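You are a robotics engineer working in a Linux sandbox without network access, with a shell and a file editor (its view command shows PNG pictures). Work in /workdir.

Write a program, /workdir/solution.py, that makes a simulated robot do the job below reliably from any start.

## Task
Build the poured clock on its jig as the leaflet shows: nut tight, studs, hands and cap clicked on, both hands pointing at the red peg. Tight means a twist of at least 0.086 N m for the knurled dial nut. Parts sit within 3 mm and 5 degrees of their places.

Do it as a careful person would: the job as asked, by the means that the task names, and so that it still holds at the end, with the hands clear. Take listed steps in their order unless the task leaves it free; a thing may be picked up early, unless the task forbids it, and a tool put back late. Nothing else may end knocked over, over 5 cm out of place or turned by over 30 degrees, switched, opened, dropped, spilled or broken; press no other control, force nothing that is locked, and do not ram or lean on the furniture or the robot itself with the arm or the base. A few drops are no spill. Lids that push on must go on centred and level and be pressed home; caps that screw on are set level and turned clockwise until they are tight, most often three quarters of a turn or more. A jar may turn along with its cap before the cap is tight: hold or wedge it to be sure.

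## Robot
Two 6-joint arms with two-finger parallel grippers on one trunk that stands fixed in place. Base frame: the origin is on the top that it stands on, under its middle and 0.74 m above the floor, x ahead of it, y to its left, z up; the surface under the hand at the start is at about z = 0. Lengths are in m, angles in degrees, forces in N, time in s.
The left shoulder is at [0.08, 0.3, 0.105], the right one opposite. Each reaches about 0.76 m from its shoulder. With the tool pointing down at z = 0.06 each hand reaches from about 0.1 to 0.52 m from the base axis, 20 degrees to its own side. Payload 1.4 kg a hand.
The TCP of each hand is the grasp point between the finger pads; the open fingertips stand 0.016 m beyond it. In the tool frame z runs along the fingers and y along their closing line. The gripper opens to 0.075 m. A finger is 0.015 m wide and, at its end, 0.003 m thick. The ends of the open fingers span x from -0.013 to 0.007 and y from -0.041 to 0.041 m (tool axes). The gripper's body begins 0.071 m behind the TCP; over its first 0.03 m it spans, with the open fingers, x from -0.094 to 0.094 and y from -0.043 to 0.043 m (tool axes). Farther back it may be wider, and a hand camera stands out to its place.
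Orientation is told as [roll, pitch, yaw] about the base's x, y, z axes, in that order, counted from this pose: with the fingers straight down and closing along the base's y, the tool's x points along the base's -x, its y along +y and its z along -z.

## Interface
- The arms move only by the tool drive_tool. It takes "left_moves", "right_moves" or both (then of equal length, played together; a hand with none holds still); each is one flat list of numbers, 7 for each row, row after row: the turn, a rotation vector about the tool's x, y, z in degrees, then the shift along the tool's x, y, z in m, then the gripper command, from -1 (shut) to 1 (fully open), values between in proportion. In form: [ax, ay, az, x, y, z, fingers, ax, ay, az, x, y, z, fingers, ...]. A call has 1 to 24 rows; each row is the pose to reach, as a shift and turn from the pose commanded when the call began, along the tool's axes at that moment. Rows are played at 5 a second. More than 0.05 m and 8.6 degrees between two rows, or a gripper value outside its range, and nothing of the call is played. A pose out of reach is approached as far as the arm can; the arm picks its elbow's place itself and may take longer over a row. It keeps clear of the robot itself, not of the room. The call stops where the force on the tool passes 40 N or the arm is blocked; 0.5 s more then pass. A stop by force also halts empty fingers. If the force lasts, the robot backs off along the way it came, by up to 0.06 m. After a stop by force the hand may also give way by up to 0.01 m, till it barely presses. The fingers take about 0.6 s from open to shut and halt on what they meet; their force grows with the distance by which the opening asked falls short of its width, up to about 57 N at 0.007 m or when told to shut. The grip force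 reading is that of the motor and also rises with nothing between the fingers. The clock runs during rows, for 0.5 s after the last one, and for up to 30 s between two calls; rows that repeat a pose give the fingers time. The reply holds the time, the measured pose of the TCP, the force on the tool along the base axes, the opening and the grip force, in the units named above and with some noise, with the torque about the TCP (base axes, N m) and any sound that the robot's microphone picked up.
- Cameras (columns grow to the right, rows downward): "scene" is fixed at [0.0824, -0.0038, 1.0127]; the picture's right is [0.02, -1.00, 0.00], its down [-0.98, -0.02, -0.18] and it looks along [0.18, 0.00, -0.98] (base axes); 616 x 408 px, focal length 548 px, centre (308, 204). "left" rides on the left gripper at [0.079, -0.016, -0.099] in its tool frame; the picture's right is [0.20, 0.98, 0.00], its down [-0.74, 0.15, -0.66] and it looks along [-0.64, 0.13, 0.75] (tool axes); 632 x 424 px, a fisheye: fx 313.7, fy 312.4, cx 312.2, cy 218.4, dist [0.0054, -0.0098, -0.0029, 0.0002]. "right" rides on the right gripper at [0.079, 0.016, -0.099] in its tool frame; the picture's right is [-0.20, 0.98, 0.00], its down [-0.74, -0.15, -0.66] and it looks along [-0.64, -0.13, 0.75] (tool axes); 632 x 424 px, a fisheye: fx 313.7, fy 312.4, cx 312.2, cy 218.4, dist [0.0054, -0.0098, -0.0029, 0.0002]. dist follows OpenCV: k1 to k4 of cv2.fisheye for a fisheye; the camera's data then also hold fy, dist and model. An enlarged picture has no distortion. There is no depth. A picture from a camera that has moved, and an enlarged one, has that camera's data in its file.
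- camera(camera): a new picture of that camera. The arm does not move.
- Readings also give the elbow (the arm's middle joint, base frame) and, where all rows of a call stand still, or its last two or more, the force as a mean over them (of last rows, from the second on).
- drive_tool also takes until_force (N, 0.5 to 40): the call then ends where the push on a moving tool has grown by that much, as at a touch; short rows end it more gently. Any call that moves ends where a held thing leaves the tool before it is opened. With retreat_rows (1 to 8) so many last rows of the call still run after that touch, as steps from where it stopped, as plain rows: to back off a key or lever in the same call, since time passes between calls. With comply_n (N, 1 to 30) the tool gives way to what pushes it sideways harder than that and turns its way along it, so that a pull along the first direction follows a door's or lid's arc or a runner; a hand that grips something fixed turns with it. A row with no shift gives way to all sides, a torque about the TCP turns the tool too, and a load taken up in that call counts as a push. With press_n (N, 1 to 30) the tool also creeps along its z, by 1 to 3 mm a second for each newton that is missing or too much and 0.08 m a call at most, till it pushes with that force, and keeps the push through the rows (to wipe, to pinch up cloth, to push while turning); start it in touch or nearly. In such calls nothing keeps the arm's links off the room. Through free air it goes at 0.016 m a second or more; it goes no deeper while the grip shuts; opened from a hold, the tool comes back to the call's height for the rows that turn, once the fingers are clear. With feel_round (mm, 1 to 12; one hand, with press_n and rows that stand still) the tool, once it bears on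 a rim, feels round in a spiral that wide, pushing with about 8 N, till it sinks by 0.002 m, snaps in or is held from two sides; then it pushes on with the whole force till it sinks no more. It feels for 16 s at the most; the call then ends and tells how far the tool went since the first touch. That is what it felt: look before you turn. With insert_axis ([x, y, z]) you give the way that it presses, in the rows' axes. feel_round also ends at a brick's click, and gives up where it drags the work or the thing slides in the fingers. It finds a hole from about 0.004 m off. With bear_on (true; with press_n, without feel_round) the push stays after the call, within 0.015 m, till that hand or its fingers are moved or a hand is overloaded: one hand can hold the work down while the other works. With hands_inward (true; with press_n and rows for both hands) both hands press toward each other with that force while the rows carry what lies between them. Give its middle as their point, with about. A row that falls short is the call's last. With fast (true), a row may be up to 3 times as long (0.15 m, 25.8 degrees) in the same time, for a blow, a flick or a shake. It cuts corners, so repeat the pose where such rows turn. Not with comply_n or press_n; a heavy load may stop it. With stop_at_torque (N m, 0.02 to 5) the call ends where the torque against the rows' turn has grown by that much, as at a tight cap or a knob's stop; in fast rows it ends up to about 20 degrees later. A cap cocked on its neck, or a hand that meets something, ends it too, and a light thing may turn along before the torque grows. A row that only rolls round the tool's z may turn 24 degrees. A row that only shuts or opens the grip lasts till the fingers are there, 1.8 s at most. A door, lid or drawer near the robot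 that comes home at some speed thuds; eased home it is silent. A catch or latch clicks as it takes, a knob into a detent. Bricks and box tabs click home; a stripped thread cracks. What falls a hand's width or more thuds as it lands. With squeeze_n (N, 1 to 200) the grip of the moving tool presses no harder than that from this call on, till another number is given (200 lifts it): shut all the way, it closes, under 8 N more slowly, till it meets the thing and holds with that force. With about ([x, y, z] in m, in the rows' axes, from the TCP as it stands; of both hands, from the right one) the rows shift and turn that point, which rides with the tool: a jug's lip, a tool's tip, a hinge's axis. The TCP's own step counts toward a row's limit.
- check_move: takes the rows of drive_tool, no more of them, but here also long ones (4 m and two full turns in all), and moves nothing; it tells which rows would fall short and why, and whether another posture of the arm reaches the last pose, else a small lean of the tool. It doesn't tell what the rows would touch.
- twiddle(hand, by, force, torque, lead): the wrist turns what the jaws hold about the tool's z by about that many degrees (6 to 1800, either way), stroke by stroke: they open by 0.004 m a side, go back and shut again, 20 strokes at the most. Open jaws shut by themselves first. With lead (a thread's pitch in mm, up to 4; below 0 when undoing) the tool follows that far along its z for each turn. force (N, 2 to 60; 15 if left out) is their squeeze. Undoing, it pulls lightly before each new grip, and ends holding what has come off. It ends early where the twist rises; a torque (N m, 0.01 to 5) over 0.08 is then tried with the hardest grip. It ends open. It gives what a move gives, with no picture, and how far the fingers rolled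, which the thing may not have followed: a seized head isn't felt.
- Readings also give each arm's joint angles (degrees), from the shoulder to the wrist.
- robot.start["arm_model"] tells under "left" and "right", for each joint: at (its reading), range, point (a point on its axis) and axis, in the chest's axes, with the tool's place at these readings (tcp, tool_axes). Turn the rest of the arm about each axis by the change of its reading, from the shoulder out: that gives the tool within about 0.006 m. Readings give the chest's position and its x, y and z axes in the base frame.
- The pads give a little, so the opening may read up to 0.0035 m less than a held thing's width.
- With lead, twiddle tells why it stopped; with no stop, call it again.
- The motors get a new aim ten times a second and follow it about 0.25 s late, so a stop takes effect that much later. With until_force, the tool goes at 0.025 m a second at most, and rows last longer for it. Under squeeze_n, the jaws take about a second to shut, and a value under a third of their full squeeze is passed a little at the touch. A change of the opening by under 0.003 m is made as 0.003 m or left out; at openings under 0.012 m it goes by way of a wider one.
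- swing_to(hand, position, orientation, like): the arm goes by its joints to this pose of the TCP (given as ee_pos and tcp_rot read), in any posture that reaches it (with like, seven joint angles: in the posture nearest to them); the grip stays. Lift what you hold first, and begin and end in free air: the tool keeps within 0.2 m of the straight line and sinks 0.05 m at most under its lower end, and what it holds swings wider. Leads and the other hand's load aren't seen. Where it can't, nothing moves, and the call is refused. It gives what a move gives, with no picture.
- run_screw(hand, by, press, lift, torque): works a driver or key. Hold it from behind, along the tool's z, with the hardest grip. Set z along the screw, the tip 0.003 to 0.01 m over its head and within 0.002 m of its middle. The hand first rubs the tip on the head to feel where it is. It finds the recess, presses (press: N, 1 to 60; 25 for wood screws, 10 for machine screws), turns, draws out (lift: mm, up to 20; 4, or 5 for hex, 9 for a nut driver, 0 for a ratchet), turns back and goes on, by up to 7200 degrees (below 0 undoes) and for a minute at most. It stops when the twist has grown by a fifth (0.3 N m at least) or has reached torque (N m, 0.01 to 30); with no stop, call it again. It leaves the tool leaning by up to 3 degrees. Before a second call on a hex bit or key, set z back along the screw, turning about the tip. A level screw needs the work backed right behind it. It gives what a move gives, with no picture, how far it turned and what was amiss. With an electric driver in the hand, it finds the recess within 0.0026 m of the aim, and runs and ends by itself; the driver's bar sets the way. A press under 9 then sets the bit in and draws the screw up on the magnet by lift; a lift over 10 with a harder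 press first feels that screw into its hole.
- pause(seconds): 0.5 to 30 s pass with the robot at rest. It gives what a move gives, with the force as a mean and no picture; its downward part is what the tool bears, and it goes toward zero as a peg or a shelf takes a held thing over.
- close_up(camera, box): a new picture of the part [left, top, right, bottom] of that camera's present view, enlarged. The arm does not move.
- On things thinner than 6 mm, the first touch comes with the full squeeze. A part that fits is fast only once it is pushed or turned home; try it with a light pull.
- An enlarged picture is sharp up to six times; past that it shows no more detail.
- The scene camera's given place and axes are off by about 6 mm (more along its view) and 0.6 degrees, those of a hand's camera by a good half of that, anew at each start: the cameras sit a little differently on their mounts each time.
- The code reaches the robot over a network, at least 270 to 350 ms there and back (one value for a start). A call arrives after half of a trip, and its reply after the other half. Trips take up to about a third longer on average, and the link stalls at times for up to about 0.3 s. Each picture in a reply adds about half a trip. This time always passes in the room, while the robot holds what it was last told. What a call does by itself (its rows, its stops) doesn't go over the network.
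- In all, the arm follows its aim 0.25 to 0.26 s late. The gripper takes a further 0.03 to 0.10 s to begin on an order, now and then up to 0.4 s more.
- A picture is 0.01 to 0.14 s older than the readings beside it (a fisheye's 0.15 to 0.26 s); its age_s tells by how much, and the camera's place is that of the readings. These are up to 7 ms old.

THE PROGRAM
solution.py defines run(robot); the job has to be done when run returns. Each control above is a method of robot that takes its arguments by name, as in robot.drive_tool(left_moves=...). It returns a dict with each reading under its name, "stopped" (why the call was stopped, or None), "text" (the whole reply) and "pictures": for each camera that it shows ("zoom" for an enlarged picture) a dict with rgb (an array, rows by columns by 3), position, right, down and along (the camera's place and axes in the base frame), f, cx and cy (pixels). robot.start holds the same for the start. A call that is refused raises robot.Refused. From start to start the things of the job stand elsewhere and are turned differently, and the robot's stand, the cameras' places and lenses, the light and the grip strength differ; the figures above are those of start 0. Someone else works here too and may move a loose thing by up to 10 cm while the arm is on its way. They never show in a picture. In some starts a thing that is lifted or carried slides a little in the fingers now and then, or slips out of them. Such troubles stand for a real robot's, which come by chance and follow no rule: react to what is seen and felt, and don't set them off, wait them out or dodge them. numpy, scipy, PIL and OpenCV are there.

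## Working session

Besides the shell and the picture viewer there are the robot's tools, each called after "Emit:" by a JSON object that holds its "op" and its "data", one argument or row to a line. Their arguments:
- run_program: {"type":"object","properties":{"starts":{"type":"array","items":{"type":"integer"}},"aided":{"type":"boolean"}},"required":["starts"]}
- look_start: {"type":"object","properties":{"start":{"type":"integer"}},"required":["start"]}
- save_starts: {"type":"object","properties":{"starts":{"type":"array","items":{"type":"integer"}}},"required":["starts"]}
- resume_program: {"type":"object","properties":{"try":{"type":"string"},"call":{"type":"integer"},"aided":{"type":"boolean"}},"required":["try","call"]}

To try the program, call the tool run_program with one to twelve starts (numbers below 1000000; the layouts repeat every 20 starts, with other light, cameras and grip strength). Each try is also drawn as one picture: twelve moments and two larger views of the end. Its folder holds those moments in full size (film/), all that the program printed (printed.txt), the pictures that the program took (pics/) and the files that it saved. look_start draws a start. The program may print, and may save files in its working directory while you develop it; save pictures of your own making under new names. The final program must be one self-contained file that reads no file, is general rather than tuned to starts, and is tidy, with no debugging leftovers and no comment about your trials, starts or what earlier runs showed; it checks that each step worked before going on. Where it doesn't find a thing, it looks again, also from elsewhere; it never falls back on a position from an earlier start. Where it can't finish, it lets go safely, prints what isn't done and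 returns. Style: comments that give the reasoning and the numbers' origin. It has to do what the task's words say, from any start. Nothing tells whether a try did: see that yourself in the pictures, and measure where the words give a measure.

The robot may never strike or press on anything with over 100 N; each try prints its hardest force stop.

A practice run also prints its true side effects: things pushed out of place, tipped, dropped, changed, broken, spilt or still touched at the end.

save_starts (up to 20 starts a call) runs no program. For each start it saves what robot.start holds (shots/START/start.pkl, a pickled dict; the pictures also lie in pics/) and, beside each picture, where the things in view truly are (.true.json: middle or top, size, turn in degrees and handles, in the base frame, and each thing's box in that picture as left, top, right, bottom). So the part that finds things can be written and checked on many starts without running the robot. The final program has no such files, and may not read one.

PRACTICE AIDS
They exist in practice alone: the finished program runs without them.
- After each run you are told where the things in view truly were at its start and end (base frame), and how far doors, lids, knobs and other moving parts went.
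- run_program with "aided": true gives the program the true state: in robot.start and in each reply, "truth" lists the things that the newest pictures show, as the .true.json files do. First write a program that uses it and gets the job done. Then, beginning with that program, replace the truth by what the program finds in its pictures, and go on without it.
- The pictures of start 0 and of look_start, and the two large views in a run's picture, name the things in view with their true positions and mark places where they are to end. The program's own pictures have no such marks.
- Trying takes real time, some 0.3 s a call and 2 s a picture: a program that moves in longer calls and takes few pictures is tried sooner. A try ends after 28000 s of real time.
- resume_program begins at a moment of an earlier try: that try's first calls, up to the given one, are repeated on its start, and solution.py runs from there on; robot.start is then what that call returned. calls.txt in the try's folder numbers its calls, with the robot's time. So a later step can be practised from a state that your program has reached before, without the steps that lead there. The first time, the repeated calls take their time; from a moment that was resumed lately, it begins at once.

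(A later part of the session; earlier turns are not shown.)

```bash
    for x,y in STUD_HOLES: s+=go(b,'stud',Pose(b.the('face').pose@np.array([x,y,5])*1 if 0 else b.the('face').pose@(np.array([x,y,5])*MM)))
    for nm,h in(('hour hand',34),('minute hand',41.7),('cap',49.5)): s+=go(b,nm,on_shaft(b,h))
    print(s,f'{time.time()-t:.0f}s',flush=True)
EOF
export OMP_NUM_THREADS=1; timeout 550 python3 t17.py 0 1 2 3 4 5 6 7 8 9 > o1.txt 2>&1 & timeout 550 python3 t17.py 10 11 12 13 14 15 16 17 18 19 > o2.txt 2>&1; wait; cat o1.txt o2.txt
```

```text
plan movement 0.61 (383,-184,30 y34 l16) 68.00 (312,-5,39 y90 l16)
plan washer 0.09 (306,-251,33 y15 l16) 40.00 (310,-5,51 y45 l16)
plan face 0.54 (299,317,50 y-2 l35) 31.00 (307,74,57 y-0 l35)
plan nut 0.10 (253,-335,28 y-15 l16) 33.60 (310,-5,62 y45 l16)
plan stud 0.10 (245,-158,36 y45 l16) 26.00 (370,-5,62 y45 l16)
plan stud 0.07 (245,-199,36 y30 l16) 26.00 (311,55,62 y60 l16)
plan stud 0.06 (246,-241,36 y15 l16) 26.00 (251,-5,62 y60 l16)
plan stud 7.21 (270,-316,26 y-120 l-40) 26.00 (239,-202,34 y30 l48)
plan stud 0.03 (245,-199,36 y30 l16) 26.00 (310,-65,62 y45 l16)
plan hour hand 0.46 (370,-249,36 y16 l16) 27.00 (310,-4,72 y15 l16)
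plan minute hand 0.57 (346,-304,36 y1 l16) 27.00 (310,-3,79 y-0 l16)
plan cap 0.13 (344,-338,28 y-15 l16) 24.20 (310,-5,87 y45 l16)
0: Nr0/31 stud[(270,-316,26 y-120 l-40)>(239,-202,34 y30 l48)T2 ] 29s
plan movement 0.95 (321,-221,30 y-23 l16) 68.00 (312,-55,39 y90 l16)
plan washer 0.01 (305,-303,33 y0 l16) 40.00 (310,-55,51 y45 l16)
plan face 0.77 (299,178,50 y-18 l35) 31.00 (307,-131,57 y-0 l35)
plan nut 0.35 (248,-404,28 y-60 l16) 33.60 (310,-55,62 y45 l16)
plan stud 0.12 (245,-209,36 y30 l16) 26.00 (370,-55,62 y45 l16)
plan stud 0.06 (245,-251,36 y15 l16) 26.00 (310,5,62 y45 l16)
plan stud 0.20 (268,-341,32 y0 l16) 26.00 (250,-55,62 y45 l16)
plan stud 2.98 (154,-262,16 y75 l-40) 26.00 (274,-376,26 y45 l48)
plan stud 3.74 (285,-365,26 y45 l-36) 26.00 (239,-212,34 y30 l48)
plan stud 0.12 (245,-209,36 y30 l16) 26.00 (310,-114,62 y30 l16)
plan hour hand 0.50 (369,-303,36 y0 l16) 27.00 (310,-53,72 y0 l16)
plan minute hand 0.62 (344,-358,36 y0 l16) 27.00 (310,-53,79 y0 l16)
plan cap 0.63 (270,-441,19 y-90 l16) 24.20 (310,-55,87 y45 l16)
1: Nr0/31 stud[(154,-262,16 y75 l-40)>(274,-376,26 y45 l48)T92 (285,-365,26 y45 l-36)>(239,-212,34 y30 l48)T6 ] 56s
plan movement 0.81 (355,-171,30 y0 l16) 68.00 (327,-31,39 y94 l16)
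plan washer 0.09 (305,-254,33 y15 l16) 40.00 (325,-31,51 y49 l16)
plan face 1.21 (388,228,50 y71 l35) 31.00 (249,-29,57 y-86 l35)
plan nut 0.05 (232,-343,28 y-15 l16) 33.60 (325,-31,62 y49 l16)
plan stud 0.09 (285,-176,32 y30 l16) 26.00 (265,-35,62 y45 l16)
plan stud 0.10 (245,-201,36 y30 l16) 26.00 (329,-91,62 y45 l16)
plan stud 0.84 (267,-281,32 y0 l16) 26.00 (385,-27,62 y45 l16)
plan stud 7.30 (245,-317,29 y75 l16) 26.00 (217,-430,20 y-30 l16)
plan stud 1.67 (219,-438,17 y-99 l-40) 26.00 (239,-205,34 y30 l48)
plan stud 0.09 (245,-201,36 y30 l16) 26.00 (321,29,62 y45 l16)
plan hour hand 1.64 (370,-251,36 y-45 l16) 27.00 (329,-31,72 y139 l16)
plan minute hand 1.73 (345,-306,36 y-45 l16) 27.00 (329,-31,79 y139 l16)
plan cap 0.12 (327,-408,19 y-15 l16) 24.20 (325,-31,87 y49 l16)
2: Nr0/31 stud[C(245,-317,29 y75 l16)>(217,-430,20 y-30 l16)T90 (219,-438,17 y-99 l-40)>(239,-205,34 y30 l48)T2 ] 120s
plan movement 1.23 (256,-407,26 y-99 l16) 68.00 (312,-5,39 y90 l16)
plan washer 0.10 (305,-254,33 y15 l16) 40.00 (310,-5,51 y45 l16)
plan face 0.64 (312,314,50 y-12 l35) 31.00 (307,75,57 y-0 l35)
plan nut 0.10 (250,-337,28 y-15 l16) 33.60 (310,-5,62 y45 l16)
plan stud 0.03 (283,-176,32 y30 l16) 26.00 (370,-5,62 y45 l16)
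plan stud 0.08 (245,-201,36 y30 l16) 26.00 (311,55,62 y60 l16)
plan stud 0.06 (245,-243,36 y15 l16) 26.00 (251,-5,62 y60 l16)
plan stud 0.07 (245,-284,36 y0 l16) 26.00 (310,-65,62 y45 l16)
plan hour hand 0.46 (369,-254,36 y15 l16) 27.00 (310,-4,72 y15 l16)
plan minute hand 0.57 (344,-308,36 y0 l16) 27.00 (310,-3,79 y0 l16)
plan cap 9.62 (324,-416,17 y6 l-28) 24.20 (301,-338,25 y-15 l48)
plan cap 0.12 (306,-339,28 y-15 l16) 24.20 (310,-5,87 y45 l16)
3: Nr0/31 cap[(324,-416,17 y6 l-28)>(301,-338,25 y-15 l48)T14 ] 23s
plan movement 0.65 (334,-74,30 y8 l16) 68.00 (262,95,39 y90 l16)
plan washer 0.11 (255,-154,33 y30 l16) 40.00 (261,95,51 y60 l16)
plan face 0.85 (226,295,50 y-23 l35) 31.00 (257,20,57 y-0 l35)
plan nut 0.44 (201,-240,28 y60 l16) 33.60 (261,95,62 y60 l16)
plan stud 0.59 (219,-111,32 y0 l16) 26.00 (321,95,62 y60 l16)
plan stud 0.11 (195,-144,36 y45 l16) 26.00 (261,155,62 y60 l16)
plan stud 1.98 (118,-58,18 y82 l40) 26.00 (190,-135,33 y135 l-48)
plan stud 0.10 (195,-144,36 y45 l16) 26.00 (201,95,62 y75 l16)
plan stud 9.67 (215,-216,26 y-2 l-36) 21.00 (191,-148,34 y45 l48)
plan stud 0.06 (195,-144,36 y45 l16) 26.00 (261,35,62 y60 l16)
plan hour hand 0.38 (320,-154,36 y30 l16) 27.00 (260,96,72 y30 l16)
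plan minute hand 0.47 (295,-209,36 y30 l16) 27.00 (260,96,79 y30 l16)
plan cap 0.08 (264,-316,19 y0 l16) 24.20 (261,95,87 y60 l16)
4: Nl0/31 stud[(118,-58,18 y82 l40)>(190,-135,33 y135 l-48)T2 ] stud[(215,-216,26 y-2 l-36)>(191,-148,34 y45 l48)T6 ] 28s
plan movement 0.71 (317,-225,30 y-2 l16) 68.00 (312,-55,39 y90 l16)
plan washer 0.02 (310,-306,33 y0 l16) 40.00 (310,-55,51 y45 l16)
plan face 0.73 (315,245,50 y5 l35) 31.00 (307,25,57 y0 l35)
plan nut 0.07 (251,-387,28 y-30 l16) 33.60 (310,-55,62 y45 l16)
plan stud 0.13 (254,-209,36 y30 l16) 26.00 (370,-55,62 y45 l16)
plan stud 0.07 (252,-251,36 y15 l16) 26.00 (310,5,62 y45 l16)
plan stud 0.11 (250,-292,36 y0 l16) 26.00 (250,-55,62 y45 l16)
plan stud 0.09 (292,-367,32 y-15 l16) 26.00 (310,-114,62 y30 l16)
plan hour hand 0.48 (374,-309,36 y12 l16) 27.00 (310,-54,72 y15 l16)
plan minute hand 0.60 (348,-362,36 y-3 l16) 27.00 (310,-53,79 y-0 l16)
plan cap 0.08 (306,-399,28 y-15 l16) 24.20 (310,-55,87 y45 l16)
5: Nr0/31 19s
plan movement 1.39 (370,-416,21 y-105 l16) 68.00 (312,-5,39 y90 l16)
plan washer 0.10 (305,-254,33 y15 l16) 40.00 (310,-5,51 y45 l16)
plan face 0.58 (315,304,50 y-9 l35) 31.00 (307,75,57 y-0 l35)
plan nut 0.10 (250,-337,28 y-15 l16) 33.60 (310,-5,62 y45 l16)
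plan stud 0.10 (245,-159,36 y30 l16) 26.00 (370,-5,62 y45 l16)
plan stud 0.08 (245,-201,36 y30 l16) 26.00 (311,55,62 y60 l16)
plan stud 0.06 (245,-243,36 y15 l16) 26.00 (251,-5,62 y60 l16)
plan stud 0.08 (245,-284,36 y0 l16) 26.00 (310,-65,62 y45 l16)
plan hour hand 0.46 (369,-254,36 y15 l16) 27.00 (310,-4,72 y15 l16)
plan minute hand 0.57 (344,-308,36 y0 l16) 27.00 (310,-3,79 y0 l16)
plan cap 0.06 (289,-302,28 y0 l16) 24.20 (310,-5,87 y45 l16)
6: Nr0/31 21s
plan movement 0.42 (336,-199,30 y5 l16) 68.00 (272,-56,39 y72 l16)
plan washer 0.09 (305,-303,33 y0 l16) 40.00 (271,-56,51 y42 l16)
plan face 0.59 (346,327,50 y-15 l35) 31.00 (292,21,57 y-18 l35)
plan nut 0.14 (250,-387,28 y-30 l16) 33.60 (271,-56,62 y42 l16)
plan stud 0.10 (245,-209,36 y30 l16) 26.00 (329,-74,62 y45 l16)
plan stud 0.11 (245,-292,36 y0 l16) 26.00 (290,1,62 y60 l16)
plan stud 2.15 (150,-310,17 y89 l-40) 26.00 (239,-213,34 y30 l48)
plan stud 0.05 (245,-209,36 y30 l16) 26.00 (215,-38,62 y60 l16)
plan stud 2.72 (167,-237,16 y60 l-40) 26.00 (274,-376,26 y45 l48)
plan stud 3.75 (285,-365,26 y45 l-36) 26.00 (239,-212,34 y30 l48)
plan stud 0.05 (245,-209,36 y30 l16) 26.00 (253,-113,62 y45 l16)
plan hour hand 0.76 (369,-303,36 y0 l16) 27.00 (271,-53,72 y-18 l16)
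plan minute hand 0.88 (344,-358,36 y0 l16) 27.00 (271,-53,79 y-18 l16)
plan cap 0.11 (288,-417,28 y-30 l16) 24.20 (271,-56,87 y42 l16)
7: Nr0/31 stud[(150,-310,17 y89 l-40)>(239,-213,34 y30 l48)T2 ] stud[(167,-237,16 y60 l-40)>(274,-376,26 y45 l48)T92 (285,-365,26 y45 l-36)>(239,-212,34 y30 l48)T6 ] 60s
plan movement 0.84 (364,-179,30 y-13 l16) 68.00 (312,-5,39 y90 l16)
plan washer 0.10 (305,-254,33 y15 l16) 40.00 (310,-5,51 y45 l16)
plan face 0.57 (300,341,50 y1 l35) 31.00 (307,75,57 y-0 l35)
plan nut 0.10 (250,-337,28 y-15 l16) 33.60 (310,-5,62 y45 l16)
plan stud 0.10 (245,-159,36 y30 l16) 26.00 (370,-5,62 y45 l16)
plan stud 0.08 (245,-201,36 y30 l16) 26.00 (311,55,62 y60 l16)
plan stud 0.06 (245,-243,36 y15 l16) 26.00 (251,-5,62 y60 l16)
plan stud 0.07 (245,-284,36 y0 l16) 26.00 (310,-65,62 y45 l16)
plan hour hand 0.46 (369,-254,36 y15 l16) 27.00 (310,-4,72 y15 l16)
plan minute hand 0.57 (344,-308,36 y0 l16) 27.00 (310,-3,79 y0 l16)
plan cap 0.06 (295,-358,28 y-15 l16) 24.20 (310,-5,87 y45 l16)
8: Nr0/31 18s
plan movement 0.54 (373,-155,30 y17 l16) 68.00 (312,-5,39 y90 l16)
plan washer 0.10 (305,-254,33 y15 l16) 40.00 (310,-5,51 y45 l16)
plan face 0.51 (264,334,50 y13 l35) 31.00 (307,74,57 y0 l35)
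plan nut 0.06 (225,-342,28 y-15 l16) 33.60 (310,-5,62 y45 l16)
plan stud 0.10 (245,-159,36 y30 l16) 26.00 (370,-5,62 y45 l16)
plan stud 0.08 (245,-201,36 y30 l16) 26.00 (311,55,62 y60 l16)
plan stud 0.04 (275,-303,32 y0 l16) 26.00 (251,-5,62 y60 l16)
plan stud 2.57 (141,-260,17 y-113 l-40) 26.00 (239,-205,34 y30 l48)
plan stud 0.04 (245,-201,36 y30 l16) 26.00 (310,-65,62 y45 l16)
plan hour hand 0.46 (369,-254,36 y15 l16) 27.00 (310,-4,72 y15 l16)
plan minute hand 0.57 (344,-308,36 y0 l16) 27.00 (310,-3,79 y0 l16)
plan cap 0.12 (318,-416,19 y-30 l16) 24.20 (310,-5,87 y45 l16)
9: Nr0/31 stud[(141,-260,17 y-113 l-40)>(239,-205,34 y30 l48)T2 ] 27s
plan movement 0.61 (340,-168,30 y14 l16) 68.00 (287,-0,39 y9 l16)
plan washer 0.09 (304,-265,33 y15 l16) 40.00 (288,-2,51 y54 l16)
plan face 0.31 (286,183,50 y-17 l35) 31.00 (212,-7,57 y-81 l35)
plan nut 0.04 (258,-345,28 y-15 l16) 33.60 (288,-2,62 y54 l16)
plan stud 0.06 (251,-166,36 y30 l16) 26.00 (297,-61,62 y45 l16)
plan stud 0.03 (245,-250,36 y15 l16) 26.00 (347,8,62 y45 l16)
plan stud 0.05 (242,-291,36 y0 l16) 26.00 (278,57,62 y60 l16)
plan stud 1.61 (174,-182,17 y97 l-40) 26.00 (242,-211,34 y30 l48)
plan stud 0.05 (248,-208,36 y30 l16) 26.00 (228,-12,62 y60 l16)
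plan hour hand 1.38 (370,-270,36 y41 l16) 27.00 (287,1,72 y-36 l16)
plan minute hand 1.50 (341,-324,36 y41 l16) 27.00 (287,1,79 y-36 l16)
plan cap 0.06 (331,-391,28 y-15 l16) 24.20 (288,-2,87 y54 l16)
10: Nr0/31 stud[(174,-182,17 y97 l-40)>(242,-211,34 y30 l48)T2 ] 23s
plan movement 0.80 (371,-124,30 y-6 l16) 68.00 (312,45,39 y90 l16)
plan washer 0.31 (312,-201,33 y0 l16) 40.00 (311,45,51 y60 l16)
plan face 0.60 (321,410,50 y4 l35) 31.00 (307,124,57 y0 l35)
plan nut 0.24 (259,-298,28 y-15 l16) 33.60 (311,45,62 y60 l16)
plan stud 0.10 (302,-126,32 y30 l16) 26.00 (370,45,62 y45 l16)
plan stud 0.09 (258,-144,36 y45 l16) 26.00 (311,105,62 y60 l16)
plan stud 0.06 (225,-243,32 y15 l16) 26.00 (251,45,62 y60 l16)
plan stud 4.62 (298,-167,25 y90 l-40) 26.00 (246,-288,26 y60 l48)
plan stud 2.64 (254,-273,32 y60 l-40) 26.00 (258,-107,34 y45 l48)
plan stud 0.05 (263,-102,36 y45 l16) 26.00 (310,-15,62 y45 l16)
plan hour hand 0.36 (377,-209,36 y24 l16) 27.00 (310,46,72 y30 l16)
plan minute hand 0.45 (346,-260,36 y9 l16) 27.00 (310,46,79 y15 l16)
plan cap 0.13 (326,-326,28 y0 l16) 24.20 (311,45,87 y60 l16)
11: Nl0/31 stud[(298,-167,25 y90 l-40)>(246,-288,26 y60 l48)T92 (254,-273,32 y60 l-40)>(258,-107,34 y45 l48)T2 ] 53s
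plan movement 0.56 (384,-181,30 y10 l16) 68.00 (312,-5,39 y90 l16)
plan washer 0.10 (305,-254,33 y15 l16) 40.00 (310,-5,51 y45 l16)
plan face 0.66 (303,301,50 y17 l35) 31.00 (307,75,57 y-0 l35)
plan nut 0.10 (250,-337,28 y-15 l16) 33.60 (310,-5,62 y45 l16)
plan stud 0.10 (245,-159,36 y30 l16) 26.00 (370,-5,62 y45 l16)
plan stud 0.08 (245,-201,36 y30 l16) 26.00 (311,55,62 y60 l16)
plan stud 0.06 (245,-243,36 y15 l16) 26.00 (251,-5,62 y60 l16)
plan stud 0.02 (223,-299,32 y0 l16) 26.00 (310,-65,62 y45 l16)
plan hour hand 0.46 (369,-254,36 y15 l16) 27.00 (310,-4,72 y15 l16)
plan minute hand 0.57 (344,-308,36 y0 l16) 27.00 (310,-3,79 y0 l16)
plan cap 0.06 (304,-368,28 y-15 l16) 24.20 (310,-5,87 y45 l16)
12: Nr0/31 19s
plan movement 0.86 (312,-171,30 y-14 l16) 68.00 (334,-1,39 y84 l16)
plan washer 0.11 (304,-250,33 y15 l16) 40.00 (333,-1,51 y54 l16)
plan face 0.65 (261,340,50 y37 l35) 31.00 (337,79,57 y-6 l35)
plan nut 0.09 (272,-364,28 y-15 l16) 33.60 (333,-1,62 y54 l16)
plan stud 0.06 (239,-203,36 y30 l16) 26.00 (392,-7,62 y45 l16)
plan stud 0.23 (268,-250,32 y0 l16) 26.00 (339,59,62 y45 l16)
plan stud 0.23 (227,-303,32 y15 l16) 26.00 (273,5,62 y60 l16)
plan stud 3.77 (280,-168,25 y-75 l-40) 26.00 (274,-184,26 y-45 l48)
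plan stud 3.85 (285,-195,26 y-45 l-36) 26.00 (232,-166,34 y45 l48)
plan stud 0.11 (236,-162,36 y45 l16) 26.00 (326,-61,62 y45 l16)
plan hour hand 0.54 (369,-245,36 y20 l16) 27.00 (332,1,72 y9 l16)
plan minute hand 0.66 (349,-301,36 y5 l16) 27.00 (332,1,79 y-6 l16)
plan cap 0.11 (329,-355,28 y-15 l16) 24.20 (333,-1,87 y54 l16)
13: Nl0/31 stud[(280,-168,25 y-75 l-40)>(274,-184,26 y-45 l48)T92 (285,-195,26 y-45 l-36)>(232,-166,34 y45 l48)T6 ] 49s
plan movement 1.13 (258,-219,30 y-14 l16) 68.00 (274,-50,39 y115 l16)
plan washer 0.07 (255,-303,33 y0 l16) 40.00 (272,-50,51 y55 l16)
plan face 2.75 (259,133,50 y-9 l35) 31.00 (245,24,57 y-155 l35)
plan nut 0.08 (200,-387,28 y-30 l16) 33.60 (272,-50,62 y55 l16)
plan stud 0.10 (195,-209,36 y30 l16) 26.00 (217,-76,62 y60 l16)
plan stud 0.12 (195,-251,36 y15 l16) 26.00 (297,-104,62 y45 l16)
plan stud 0.05 (195,-292,36 y0 l16) 26.00 (326,-24,62 y45 l16)
plan stud 0.03 (225,-341,32 y-15 l16) 26.00 (246,4,62 y60 l16)
plan hour hand 2.91 (320,-301,36 y-45 l16) 27.00 (275,-49,72 y160 l16)
plan minute hand 2.76 (295,-356,36 y-45 l16) 27.00 (275,-49,79 y160 l16)
plan cap 0.08 (283,-418,28 y-30 l16) 24.20 (272,-50,87 y55 l16)
14: Nr0/31 18s
plan movement 0.30 (270,-201,30 y23 l16) 68.00 (243,-35,39 y80 l16)
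plan washer 0.07 (255,-303,33 y0 l16) 40.00 (241,-35,51 y50 l16)
plan face 0.70 (207,202,50 y-68 l35) 31.00 (168,-14,57 y-100 l35)
plan nut 0.08 (200,-387,28 y-30 l16) 33.60 (241,-35,62 y50 l16)
plan stud 0.06 (195,-209,36 y30 l16) 26.00 (301,-45,62 y45 l16)
plan stud 0.06 (195,-251,36 y15 l16) 26.00 (252,24,62 y60 l16)
plan stud 0.10 (195,-292,36 y0 l16) 26.00 (182,-25,62 y60 l16)
plan stud 0.08 (225,-350,32 y-15 l16) 26.00 (231,-94,62 y45 l16)
plan hour hand 0.74 (319,-303,36 y0 l16) 27.00 (241,-33,72 y-10 l16)
plan minute hand 0.89 (294,-358,36 y0 l16) 27.00 (241,-33,79 y-10 l16)
plan cap 0.11 (290,-458,19 y-30 l16) 24.20 (241,-35,87 y50 l16)
15: Nr0/31 20s
plan movement 0.74 (327,-112,30 y71 l16) 68.00 (262,45,39 y90 l16)
plan washer 0.06 (262,-205,33 y30 l16) 40.00 (261,45,51 y60 l16)
plan face 0.82 (239,384,50 y-7 l35) 31.00 (257,124,57 y-0 l35)
plan nut 0.40 (203,-286,28 y-30 l16) 33.60 (261,45,62 y60 l16)
plan stud 0.54 (230,-151,32 y0 l16) 26.00 (321,45,62 y60 l16)
plan stud 0.12 (202,-192,36 y30 l16) 26.00 (261,105,62 y60 l16)
plan stud 10.75 (187,-263,27 y-1 l40) 21.00 (199,-182,33 y120 l-48)
plan stud 0.16 (202,-193,36 y30 l16) 26.00 (201,45,62 y75 l16)
plan stud 3.91 (250,-120,25 y-75 l-40) 26.00 (242,-156,26 y-30 l48)
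plan stud 3.75 (256,-164,26 y-30 l-36) 26.00 (200,-155,34 y45 l48)
plan stud 0.07 (204,-151,36 y45 l16) 26.00 (261,-15,62 y60 l16)
plan hour hand 0.43 (327,-208,36 y28 l16) 27.00 (260,46,72 y30 l16)
plan minute hand 0.54 (300,-262,36 y13 l16) 27.00 (260,46,79 y15 l16)
plan cap 0.07 (265,-278,28 y0 l16) 24.20 (261,45,87 y60 l16)
16: Nl0/31 stud[(187,-263,27 y-1 l40)>(199,-182,33 y120 l-48)T2 ] stud[(250,-120,25 y-75 l-40)>(242,-156,26 y-30 l48)T92 (256,-164,26 y-30 l-36)>(200,-155,34 y45 l48)T6 ] 57s
plan movement 1.43 (364,-419,26 y67 l16) 68.00 (312,-5,39 y90 l16)
plan washer 0.10 (305,-254,33 y15 l16) 40.00 (310,-5,51 y45 l16)
plan face 0.52 (287,291,50 y-7 l35) 31.00 (307,74,57 y-0 l35)
plan nut 0.12 (271,-324,28 y0 l16) 33.60 (310,-5,62 y45 l16)
plan stud 0.10 (245,-159,36 y30 l16) 26.00 (370,-5,62 y45 l16)
plan stud 0.08 (245,-201,36 y30 l16) 26.00 (311,55,62 y60 l16)
plan stud 0.06 (245,-243,36 y15 l16) 26.00 (251,-5,62 y60 l16)
plan stud 0.08 (245,-284,36 y0 l16) 26.00 (310,-65,62 y45 l16)
plan hour hand 0.46 (369,-254,36 y15 l16) 27.00 (310,-4,72 y15 l16)
plan minute hand 0.57 (344,-308,36 y0 l16) 27.00 (310,-3,79 y0 l16)
plan cap 0.09 (270,-404,19 y-30 l16) 24.20 (310,-5,87 y45 l16)
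17: Nr0/31 18s
plan movement 0.49 (339,-176,30 y22 l16) 68.00 (325,22,39 y93 l16)
plan washer 0.06 (307,-248,33 y15 l16) 40.00 (323,22,51 y48 l16)
plan face 0.55 (272,339,50 y14 l35) 31.00 (285,363,20 y15 l36)
plan face 1.38 (388,285,50 y90 l35) 31.00 (247,25,57 y-87 l35)
plan nut 0.47 (242,-318,28 y-45 l16) 33.60 (323,22,62 y48 l16)
plan stud 0.11 (242,-158,36 y45 l16) 26.00 (264,19,62 y60 l16)
plan stud 0.14 (270,-192,32 y15 l16) 26.00 (326,-38,62 y45 l16)
plan stud 0.03 (247,-241,36 y15 l16) 26.00 (383,25,62 y45 l16)
plan stud 0.11 (249,-281,36 y0 l16) 26.00 (321,82,62 y60 l16)
plan hour hand 2.04 (372,-241,36 y-42 l16) 27.00 (327,22,72 y138 l16)
plan minute hand 2.49 (350,-298,36 y-42 l16) 27.00 (327,22,79 y138 l16)
plan cap 0.26 (317,-397,19 y0 l16) 24.20 (323,22,87 y48 l16)
18: face[C(272,339,50 y14 l35)>(285,363,20 y15 l36)T1 ] Nl0/31 32s
plan movement 0.75 (355,-121,30 y0 l16) 68.00 (312,45,39 y90 l16)
plan washer 0.14 (305,-204,33 y15 l16) 40.00 (311,45,51 y60 l16)
plan face 0.41 (273,348,50 y11 l35) 31.00 (307,125,57 y-0 l35)
plan nut 0.07 (227,-302,28 y0 l16) 33.60 (311,45,62 y60 l16)
plan stud 0.34 (273,-104,32 y15 l16) 26.00 (370,45,62 y45 l16)
plan stud 0.09 (245,-152,36 y45 l16) 26.00 (311,105,62 y60 l16)
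plan stud 0.01 (245,-193,36 y30 l16) 26.00 (251,45,62 y60 l16)
plan stud 0.09 (245,-235,36 y15 l16) 26.00 (310,-15,62 y45 l16)
plan hour hand 0.41 (370,-204,36 y30 l16) 27.00 (310,46,72 y30 l16)
plan minute hand 0.51 (345,-259,36 y15 l16) 27.00 (310,46,79 y15 l16)
plan cap 0.13 (313,-260,28 y15 l16) 24.20 (311,45,87 y60 l16)
19: Nl0/31 21s
```

```bash
cd /workdir && ls && wc -l src/*.py && cat src/a_core.py src/c_arm.py
```

```text
__pycache__
an1.py
ba.pkl
ba.py
ba2.pkl
ba2.py
ba3.py
build.sh
dev.py
dims.py
e10.py
e11.py
e12.py
e13.py
e14.py
e3.py
e4.py
e5.py
e6.py
e7.py
e8.py
e9.py
ecommon.py
err6.pkl
full.py
lg.sh
lib.py
mont.py
o1.txt
o2.txt
pics
runs
selfc.pkl
sh.py
shots
solution.py
src
st_cap0.pkl
st_face.pkl
st_nut0.pkl
st_nut1.pkl
st_stud2.pkl
st_washer.pkl
start0
sv
t1.py
t10.py
t11.py
t12.py
t13.py
t14.py
t15.py
t16.py
t17.py
t2.py
t3.py
t4.py
t5.py
t6.py
t7.py
t8.py
t9.py
tr.py
v
x0.py
  223 src/a_core.py
  153 src/b_calib.py
  227 src/c_arm.py
  242 src/d_fit.py
   47 src/e_parts.py
   47 src/f_survey.py
  205 src/g_find.py
  390 src/h_bench.py
  237 src/i_steps.py
 1771 total
import functools
import itertools
import re

import cv2
import numpy as np
from scipy.optimize import least_squares
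from scipy.spatial.transform import Rotation

MM = 0.001
UP = np.array([0.0, 0.0, 1.0])
HANDS = ("right", "left")


class Trouble(Exception):
    """A step that cannot be finished."""


class Lost(Trouble):
    """A thing is not where it should be, or has left the fingers."""


def note(*words):
    """Dev log (replaced in development)."""


# ---------------------------------------------------------------- geometry

def unit(v):
    v = np.asarray(v, float)
    return v / np.maximum(np.linalg.norm(v, axis=-1, keepdims=True), 1e-12)


def length(v):
    return float(np.linalg.norm(v))


def turn(vector):
    """Rotation matrix of a rotation vector in degrees."""
    return Rotation.from_rotvec(vector, degrees=True).as_matrix()


def turn_of(matrix):
    return Rotation.from_matrix(matrix).as_rotvec(degrees=True)


def wrap(angle, period=360.0):
    return (angle + period / 2) % period - period / 2


def heading(angle):
    return np.array([np.cos(np.radians(angle)), np.sin(np.radians(angle)), 0.0])


def bearing(v):
    return float(np.degrees(np.arctan2(v[1], v[0])))


def flat(v, z=0.0):
    return np.array([v[0], v[1], z])


def skew(v):
    return np.cross(np.eye(3), np.asarray(v)[..., None, :])


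class Pose:
    """A frame: place p and axes R (columns)."""

    def __init__(self, p=(0, 0, 0), R=None):
        self.p = np.array(p, float)
        self.R = np.eye(3) if R is None else np.array(R, float)

    def __matmul__(self, other):
        if isinstance(other, Pose):
            return Pose(self.p + self.R @ other.p, self.R @ other.R)
        return np.asarray(other, float) @ self.R.T + self.p

    def inv(self):
        return Pose(-self.R.T @ self.p, self.R.T)

    def moved(self, shift):
        return Pose(self.p + shift, self.R)

    def toward(self, other, part):
        return Pose(self.p + part * (other.p - self.p), turn(part * turn_of(other.R @ self.R.T)) @ self.R)


def about(point, vector):
    """The turn by a rotation vector round a point."""
    R = turn(vector)
    return Pose(point - R @ point, R)


FINGERS_DOWN = np.diag([-1.0, 1.0, -1.0])


def tool_axes(yaw, lean=0.0, roll=0.0):
    """Tool axes with the camera looking along yaw; lean swings the fingertips that way, roll to its left."""
    return turn([0, 0, yaw]) @ turn([0, -lean, 0]) @ turn([roll, 0, 0]) @ FINGERS_DOWN


# ---------------------------------------------------------------- pictures

class Picture:
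    """A picture with its lens and the pose of its camera (columns: right, down, along)."""

    def __init__(self, data):
        self.rgb = data["rgb"]
        axes = np.column_stack([data["right"], data["down"], data["along"]])
        self.given = Pose(data["position"], Rotation.from_matrix(axes).as_matrix())
        self.pose = self.given
        self.focal = np.array([data["f"], data.get("fy", data["f"])])
        self.centre = np.array([data["cx"], data["cy"]])
        self.dist = np.array(data["dist"]) if data.get("model") == "fisheye" else None
        self.size = np.array(self.rgb.shape[1::-1])

    def _stretch(self, angle):
        return 1 + sum(k * angle ** (2 * i + 2) for i, k in enumerate(self.dist))

    def pixels_of(self, v):
        """Pixels of directions in the camera's axes."""
        if self.dist is None:
            return self.centre + self.focal * v[..., :2] / np.maximum(v[..., 2:], 1e-4)
        off_axis = np.linalg.norm(v[..., :2], axis=-1, keepdims=True)
        angle = np.minimum(np.arctan2(off_axis, v[..., 2:]), 1.5)
        return self.centre + self.focal * angle * self._stretch(angle) * unit(v[..., :2])

    def project(self, points):
        return self.pixels_of(self.pose.inv() @ points)

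    def rays(self, pixels):
        """Unit directions, in the camera's axes, of pixels."""
        v = (np.asarray(pixels, float) - self.centre) / self.focal
        if self.dist is None:
            return unit(np.concatenate([v, np.ones_like(v[..., :1])], -1))
        angle = bent = np.linalg.norm(v, axis=-1, keepdims=True)
        for _ in range(6):
            angle = bent / self._stretch(angle)
        return np.concatenate([np.sin(angle) * unit(v), np.cos(angle)], -1)

    def on_level(self, pixels, z):
        """Where the pixels' rays meet the level z."""
        d = self.rays(pixels) @ self.pose.R.T
        return self.pose.p + d * (z - self.pose.p[2]) / np.minimum(d[..., 2:], -1e-3)

    def inside(self, pixels, margin=0):
        return np.all((pixels >= margin) & (pixels <= self.size - 1 - margin), axis=-1)


def sample(image, pixels):
    """Bilinear values of an image at an (n, m, 2) array of pixels."""
    return cv2.remap(image, np.asarray(pixels, np.float32), None, cv2.INTER_LINEAR, borderMode=cv2.BORDER_REPLICATE)


# ---------------------------------------------------------------- arm model

JOINTS = [0, 1, 3, 4, 5, 6]  # the third of the seven readings is no joint on these arms

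# Layout of an arm's error vector, and how large each kind is expected to be.
OFFSET, SAG, BASE_TURN, BASE_SHIFT, MOUNT_TURN, MOUNT_SHIFT = (
    slice(0, 6), slice(6, 12), slice(12, 15), slice(15, 18), slice(18, 21), slice(21, 24))
ERROR_SPREAD = np.r_[[2.5] * 6, 0.001, 0.05, 0.1, 0.2, 0.2, 0.2, 1.0, 1.0, 0.01, [15 * MM] * 3, [0.3] * 3, [5 * MM] * 3]
ERROR_MEAN = np.r_[[0.0] * 6, 0.0, 0.04, 0.08, 0.4, 0.5, 0.4, [0.0] * 12]


class ArmModel:
    """Kinematics of one arm, and the errors between its motors' readings and its true pose."""

    def __init__(self, spec, chest):
        self.axis = unit(np.array(spec["axis"])[JOINTS]) @ chest.R.T
        self.point = chest @ np.array(spec["point"])[JOINTS]
        self.home = np.array(spec["at"])[JOINTS]
        self.low, self.high = np.array(spec["range"])[JOINTS].T
        self.tool = chest @ Pose(spec["tcp"], Rotation.from_matrix(np.transpose(spec["tool_axes"])).as_matrix())
        self.errors = ERROR_MEAN.copy()

    def chain(self, q):
        """Axes, axis points and tool pose at the readings q."""
        turns = turn(self.axis * (q - self.home)[:, None])
        moved, axes, points = Pose(), [], []
        for axis, point, R in zip(self.axis, self.point, turns):
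            axes.append(moved.R @ axis)
            points.append(moved @ point)
            moved = moved @ Pose(point - R @ point, R)
        return np.array(axes), np.array(points), moved @ self.tool

    def correction(self, q, errors=None):
        """The small motion that takes the tool from where it is read to where it is."""
        errors = self.errors if errors is None else errors
        axes, points, tool = self.chain(q)
        # Rough link masses (kg); only the shape of the load matters, as the sag per N m is fitted.
        masses = [(1, 1.3, points[1:3].mean(0)), (2, 0.9, points[2:4].mean(0)), (3, 0.4, points[3:5].mean(0)),
                  (5, 1.0, tool @ [-0.043, 0, -0.11])]
        load = np.zeros(6)
        for last, mass, middle in masses:
            load[:last + 1] += np.sum(np.cross(middle - points, -9.8 * mass * UP) * axes, 1)[:last + 1]
        total = about(points[0], errors[BASE_TURN]).moved(errors[BASE_SHIFT])
        for point, R in zip(points, turn(axes * (errors[OFFSET] + errors[SAG] * load)[:, None])):
            total = total @ Pose(point - R @ point, R)
        return total

    def camera(self, q, given, errors=None):
        """True pose of the hand camera from its given one."""
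        errors = self.errors if errors is None else errors
        return self.correction(q, errors) @ given @ Pose(errors[MOUNT_SHIFT], turn(errors[MOUNT_TURN]))

    def solve(self, pose, q):
        """Readings that put the read tool at pose (Newton's method from q, limits ignored), or None."""
        q = np.array(q, float)
        for _ in range(40):
            axes, points, tool = self.chain(q)
            miss = np.r_[pose.p - tool.p, 0.2 * np.radians(turn_of(pose.R @ tool.R.T))]
            if length(miss) < 0.05 * MM:
                return q
            jacobian = np.c_[np.cross(axes, tool.p - points), 0.2 * axes].T
            step = np.degrees(np.linalg.solve(jacobian.T @ jacobian + 1e-6 * np.eye(6), jacobian.T @ miss))
            q += step / max(1.0, np.abs(step).max() / 20)
        return None

    def slack(self, q):
        """Degrees left to the nearest joint limit."""
        return -np.inf if q is None else float(np.minimum(q - self.low, self.high - q).min())


# ---------------------------------------------------------------- moving and looking

FULL_OPENING = 0.075
CLEAR_LEVEL = 0.086  # the finished clock stands 78 mm high, and nothing near it is taller
TURNING_RADIUS = 0.2  # nearer to the arm's upright axis, a turning hand's camera meets the shoulder
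# Outer corners of the open fingertips and of the gripper's body (tool frame), from the robot's description.
GRIPPER = np.array([*itertools.product((-0.013, 0.007), (-0.041, 0.041), [0.016]),
                    *itertools.product((-0.094, 0.094), (-0.043, 0.043), [-0.071])])
SWING = np.array([1, 1, -1, 1, 1, 1.3])  # how the joints share a shake


class Arm:
    """One arm, worked in true poses: the calibration is applied on the way to and from the robot."""

    def __init__(self, cell, hand):
        self.cell, self.hand = cell, hand
        start = cell.robot.start
        chest = Pose(start["chest position"], np.transpose(start["chest axes"]))
        self.model = ArmModel(cell.spec[hand], chest)
        self.side = 1 if hand == "left" else -1
        self.opening = FULL_OPENING  # as last commanded
        self.fix = Pose()  # from the calibrated tool frame to the frame of the fingers as the camera sees them
        self.aim = None  # the read pose last asked for; None where the robot has taken the measured one instead
        self.load = None  # what the fingers hold
        self.mask = self.table = None  # the pixels of its camera that show the room, and the table's tint in them
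        self.make_up = 0.0  # the part of the last move's miss that the next one makes up

    def reading(self, name):
        return np.array(self.cell.readings[f"{self.hand}_{name}"])

    @property
    def q(self):
        return self.reading("joint angles")[JOINTS]

    @property
    def read_pose(self):
        R = Rotation.from_euler("xyz", self.reading("tcp_rot"), degrees=True).as_matrix()
        return Pose(self.reading("ee_pos"), R @ FINGERS_DOWN)

    @property
    def pose(self):
        return self.model.correction(self.q) @ self.read_pose @ self.fix

    @property
    def width(self):
        return float(self.reading("grip_width"))

    def aim_for(self, pose, q):
        """The read pose and joint readings at which the tool truly has this pose."""
        for _ in range(2):
            aim = self.model.correction(q).inv() @ pose @ self.fix.inv()
            found = self.model.solve(aim, q)
            if found is None:
                return aim, None
            q = found
        return aim, q

    def joints_for(self, pose):
        """Joint readings for a pose in the usual elbow-up posture, limits ignored; None if out of reach."""
        azimuth = bearing(pose.p - self.model.point[0])
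        roll = wrap(bearing(np.cross(pose.R[:, 1], UP)) - azimuth)
        return self.aim_for(pose, np.array([-self.side * azimuth, 15, 95, 60, 90, self.side * roll]))[1]

    def slack(self, pose):
        """Degrees from the nearest joint limit at this pose."""
        return self.model.slack(self.joints_for(pose))

    @property
    def fingers(self):
        return float(np.clip(2 * self.opening / FULL_OPENING - 1, -1, 1))

    def drive(self, rows, **options):
        reply = self.cell.call("drive_tool", **{self.hand + "_moves": [float(v) for v in rows]}, **options)
        if reply["stopped"]:
            self.aim = None
        if self.load is not None and self.width < self.load.kind.width - 5 * MM:
            name, self.load, self.aim = self.load.kind.name, None, None
            raise Lost(f"the {name} is not in the fingers")
        return reply

    def go(self, *targets, opening=None, stride=0.035, touch=False, shake=0.0, **options):
        """Move in straight lines through the targets; the last call's reply is returned.

        touch: the move is meant to end against something.
        shake: degrees by which all joints swing to and fro, dying away over the last 14 rows. This works off
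        their friction and play, and cuts the scatter at the fingertips from 1 mm to 0.3 mm.
        """
        if opening is not None:
            self.opening = opening
        poses, last = [], self.pose
        for target in targets:
            poses += line(last, target, stride)
            last = target
        swings = np.zeros(len(poses))
        if shake:
            poses += [last] * (15 - min(len(poses), 9) if touch else 14)
            swings = np.r_[np.zeros(len(poses) - 15), shake * np.linspace(1, 0, 15) * (-1) ** np.arange(15)]
        for first in range(0, len(poses), 24):
            base = self.read_pose if self.aim is None else self.aim.toward(self.read_pose, self.make_up)
            q, rows = self.q, []
            for pose, swing in list(zip(poses, swings))[first:first + 24]:
                self.aim, found = self.aim_for(pose, q)
                q = q if found is None else found
                step = base.inv() @ self.aim
                if swing:
                    step = step @ self.model.chain(q)[2].inv() @ self.model.chain(q + swing * SWING)[2]
                rows += [*turn_of(step.R), *step.p, self.fingers]
            reply = self.drive(rows, **options)
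            # Rows count from the commanded pose. A miss after a shake is a real offset and is made up in the next
            # move; otherwise it is mostly friction, and against a thing it is the push.
            self.make_up = 0.0 if touch else 0.6 if shake else 0.3
            if reply["stopped"] or not touch and length(self.aim.p - self.read_pose.p) > 5 * MM:
                self.aim = None
                break
        return reply

    def outward(self, point):
        """From the arm's upright axis to a point, level."""
        return flat(point - self.model.point[0])

    def raised(self, pose):
        """The pose over this one at which hand and load clear all things; it leans out if the joints need that."""
        points = GRIPPER if self.load is None else np.vstack([GRIPPER, self.load.held @ self.load.shape.points])
        away = self.outward(pose.p)
        place, options = pose.p + unit(away) * max(TURNING_RADIUS - length(away), 0), []
        for lean in (0, 4, 8, 13, 20, 28, 36):
            R = turn(np.cross(unit(away), UP) * lean) @ pose.R
            options.append(Pose(flat(place, max(pose.p[2], CLEAR_LEVEL - (points @ R[2]).min())), R))
            if self.slack(options[-1]) > 0.5:
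                return options[-1]
        return max(options, key=self.slack)

    def route(self, target):
        """Poses that lead up, across and down to the target, turning the way round that the wrist allows."""
        first, last = self.raised(self.pose), self.raised(target)
        q = self.joints_for(last)
        expected = 0.0 if q is None else self.side * (q - self.q) @ [-1, 0, 0, 0, 0, 1]
        change = last.R @ first.R.T
        twist = expected + wrap(bearing([change[0, 0] + change[1, 1], change[1, 0] - change[0, 1]]) - expected)
        untwisted = Pose(last.p, turn(-twist * UP) @ last.R)
        across = []
        for part in np.linspace(0, 1, int(abs(twist) / 35 + length(last.p - first.p) / 0.15) + 2)[1:-1]:
            between = first.toward(untwisted, part)
            across.append(self.raised(Pose(between.p, turn(part * twist * UP) @ between.R)))
        # Among the parts the hand goes straight up and down, as the raised poses may lie farther out.
        up, down = (pose.moved(UP * max(0.055 - pose.p[2], 0)) for pose in (self.pose, target))
        return [up, first, *across, last, down, target]

    def can_reach(self, pose):
        """Ask the robot, which also knows its own body, about a pose and the places 25 mm over and 5 mm inside it."""
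        poses = self.route(pose.moved(UP * 0.025)) + [pose, pose.moved(-5 * MM * unit(self.outward(pose.p)))]
        q, rows = self.q, []
        for waypoint in poses:
            aim, found = self.aim_for(waypoint, q)
            q, step = q if found is None else found, self.read_pose.inv() @ aim
            rows += [*turn_of(step.R), *step.p, self.fingers]
        text = self.cell.call("check_move", **{self.hand + "_moves": [float(v) for v in rows]})["text"]
        short = re.search(r"fall short: ([^(]*)", text)
        return short is None or max(map(int, re.findall(r"\d+", short.group(1)))) <= len(poses) - 3

    def travel(self, target, opening=None, shake=0.0):
        """Go to the target over the top of all things; the fingers take their new opening once they are up."""
        for _ in range(3):
            route = self.route(target)
            if opening not in (None, self.opening) and self.pose.p[2] < route[1].p[2] - 0.01:
                self.go(*route[:2])
                route = route[2:]
            self.go(*route, opening=opening, shake=shake)
            if length(target.p - self.pose.p) < 8 * MM:
                return
        raise Trouble(f"the {self.hand} arm does not get to its place")

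    def set_fingers(self, opening, rows=3, **options):
        self.opening = opening
        return self.drive(([0.0] * 6 + [self.fingers]) * rows, **options)

    def _placed(self, data):
        picture = Picture(data)
        picture.hand, picture.q = self.hand, self.q
        picture.pose = self.model.camera(picture.q, picture.given)
        picture.tool, picture.opening = self.pose, self.width
        return picture

    def picture(self):
        return self._placed(self.cell.call("camera", camera=self.hand)["pictures"][self.hand])

    def view(self):
        """The hand camera's present view, for projecting only."""
        view = Picture(self.cell.lens[self.hand])
        view.pose = self.model.camera(self.q, self.read_pose @ self.cell.mount[self.hand])
        return view

    def close_up(self, points, margin=0.01):
        """An enlarged picture that shows the points with a margin (m) round them."""
        view, points = self.view(), np.atleast_2d(points)
        pixels = view.project(points)
        pad = margin * view.focal[0] / np.linalg.norm(points - view.pose.p, axis=1).min()
        middle, half = (pixels.min(0) + pixels.max(0)) / 2, max(np.ptp(pixels, axis=0).max() / 2 + pad, 45)
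        half = min(half, view.size[1] / 2 - 1)
        middle = np.clip(middle, half, view.size - 1 - half)
        box = [int(v) for v in np.r_[middle - half, middle + half]]
        return self._placed(self.cell.call("close_up", camera=self.hand, box=box)["pictures"]["zoom"])


def line(start, end, stride):
    """Poses from start (left out) to end, in steps that drive_tool accepts."""
    steps = int(np.ceil(max(length(end.p - start.p) / stride, length(turn_of(end.R @ start.R.T)) / 7.0, 1)))
    return [start.toward(end, (i + 1) / steps) for i in range(steps)]


class Cell:
    """The robot with its latest readings."""

    def __init__(self, robot):
        self.robot, self.readings, self.spec = robot, robot.start, robot.start["arm_model"]
        self.lens, self.snaps = robot.start["pictures"], 0
        self.arms = {hand: Arm(self, hand) for hand in HANDS}
        self.mount = {hand: arm.read_pose.inv() @ Picture(self.lens[hand]).given for hand, arm in self.arms.items()}

    def call(self, name, **arguments):
        reply = getattr(self.robot, name)(**arguments)
        if "left_ee_pos" in reply:
            self.readings = reply
        self.snaps += bool(re.search(r"heard:.*(snap|click)", reply["text"]))
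        return reply
```

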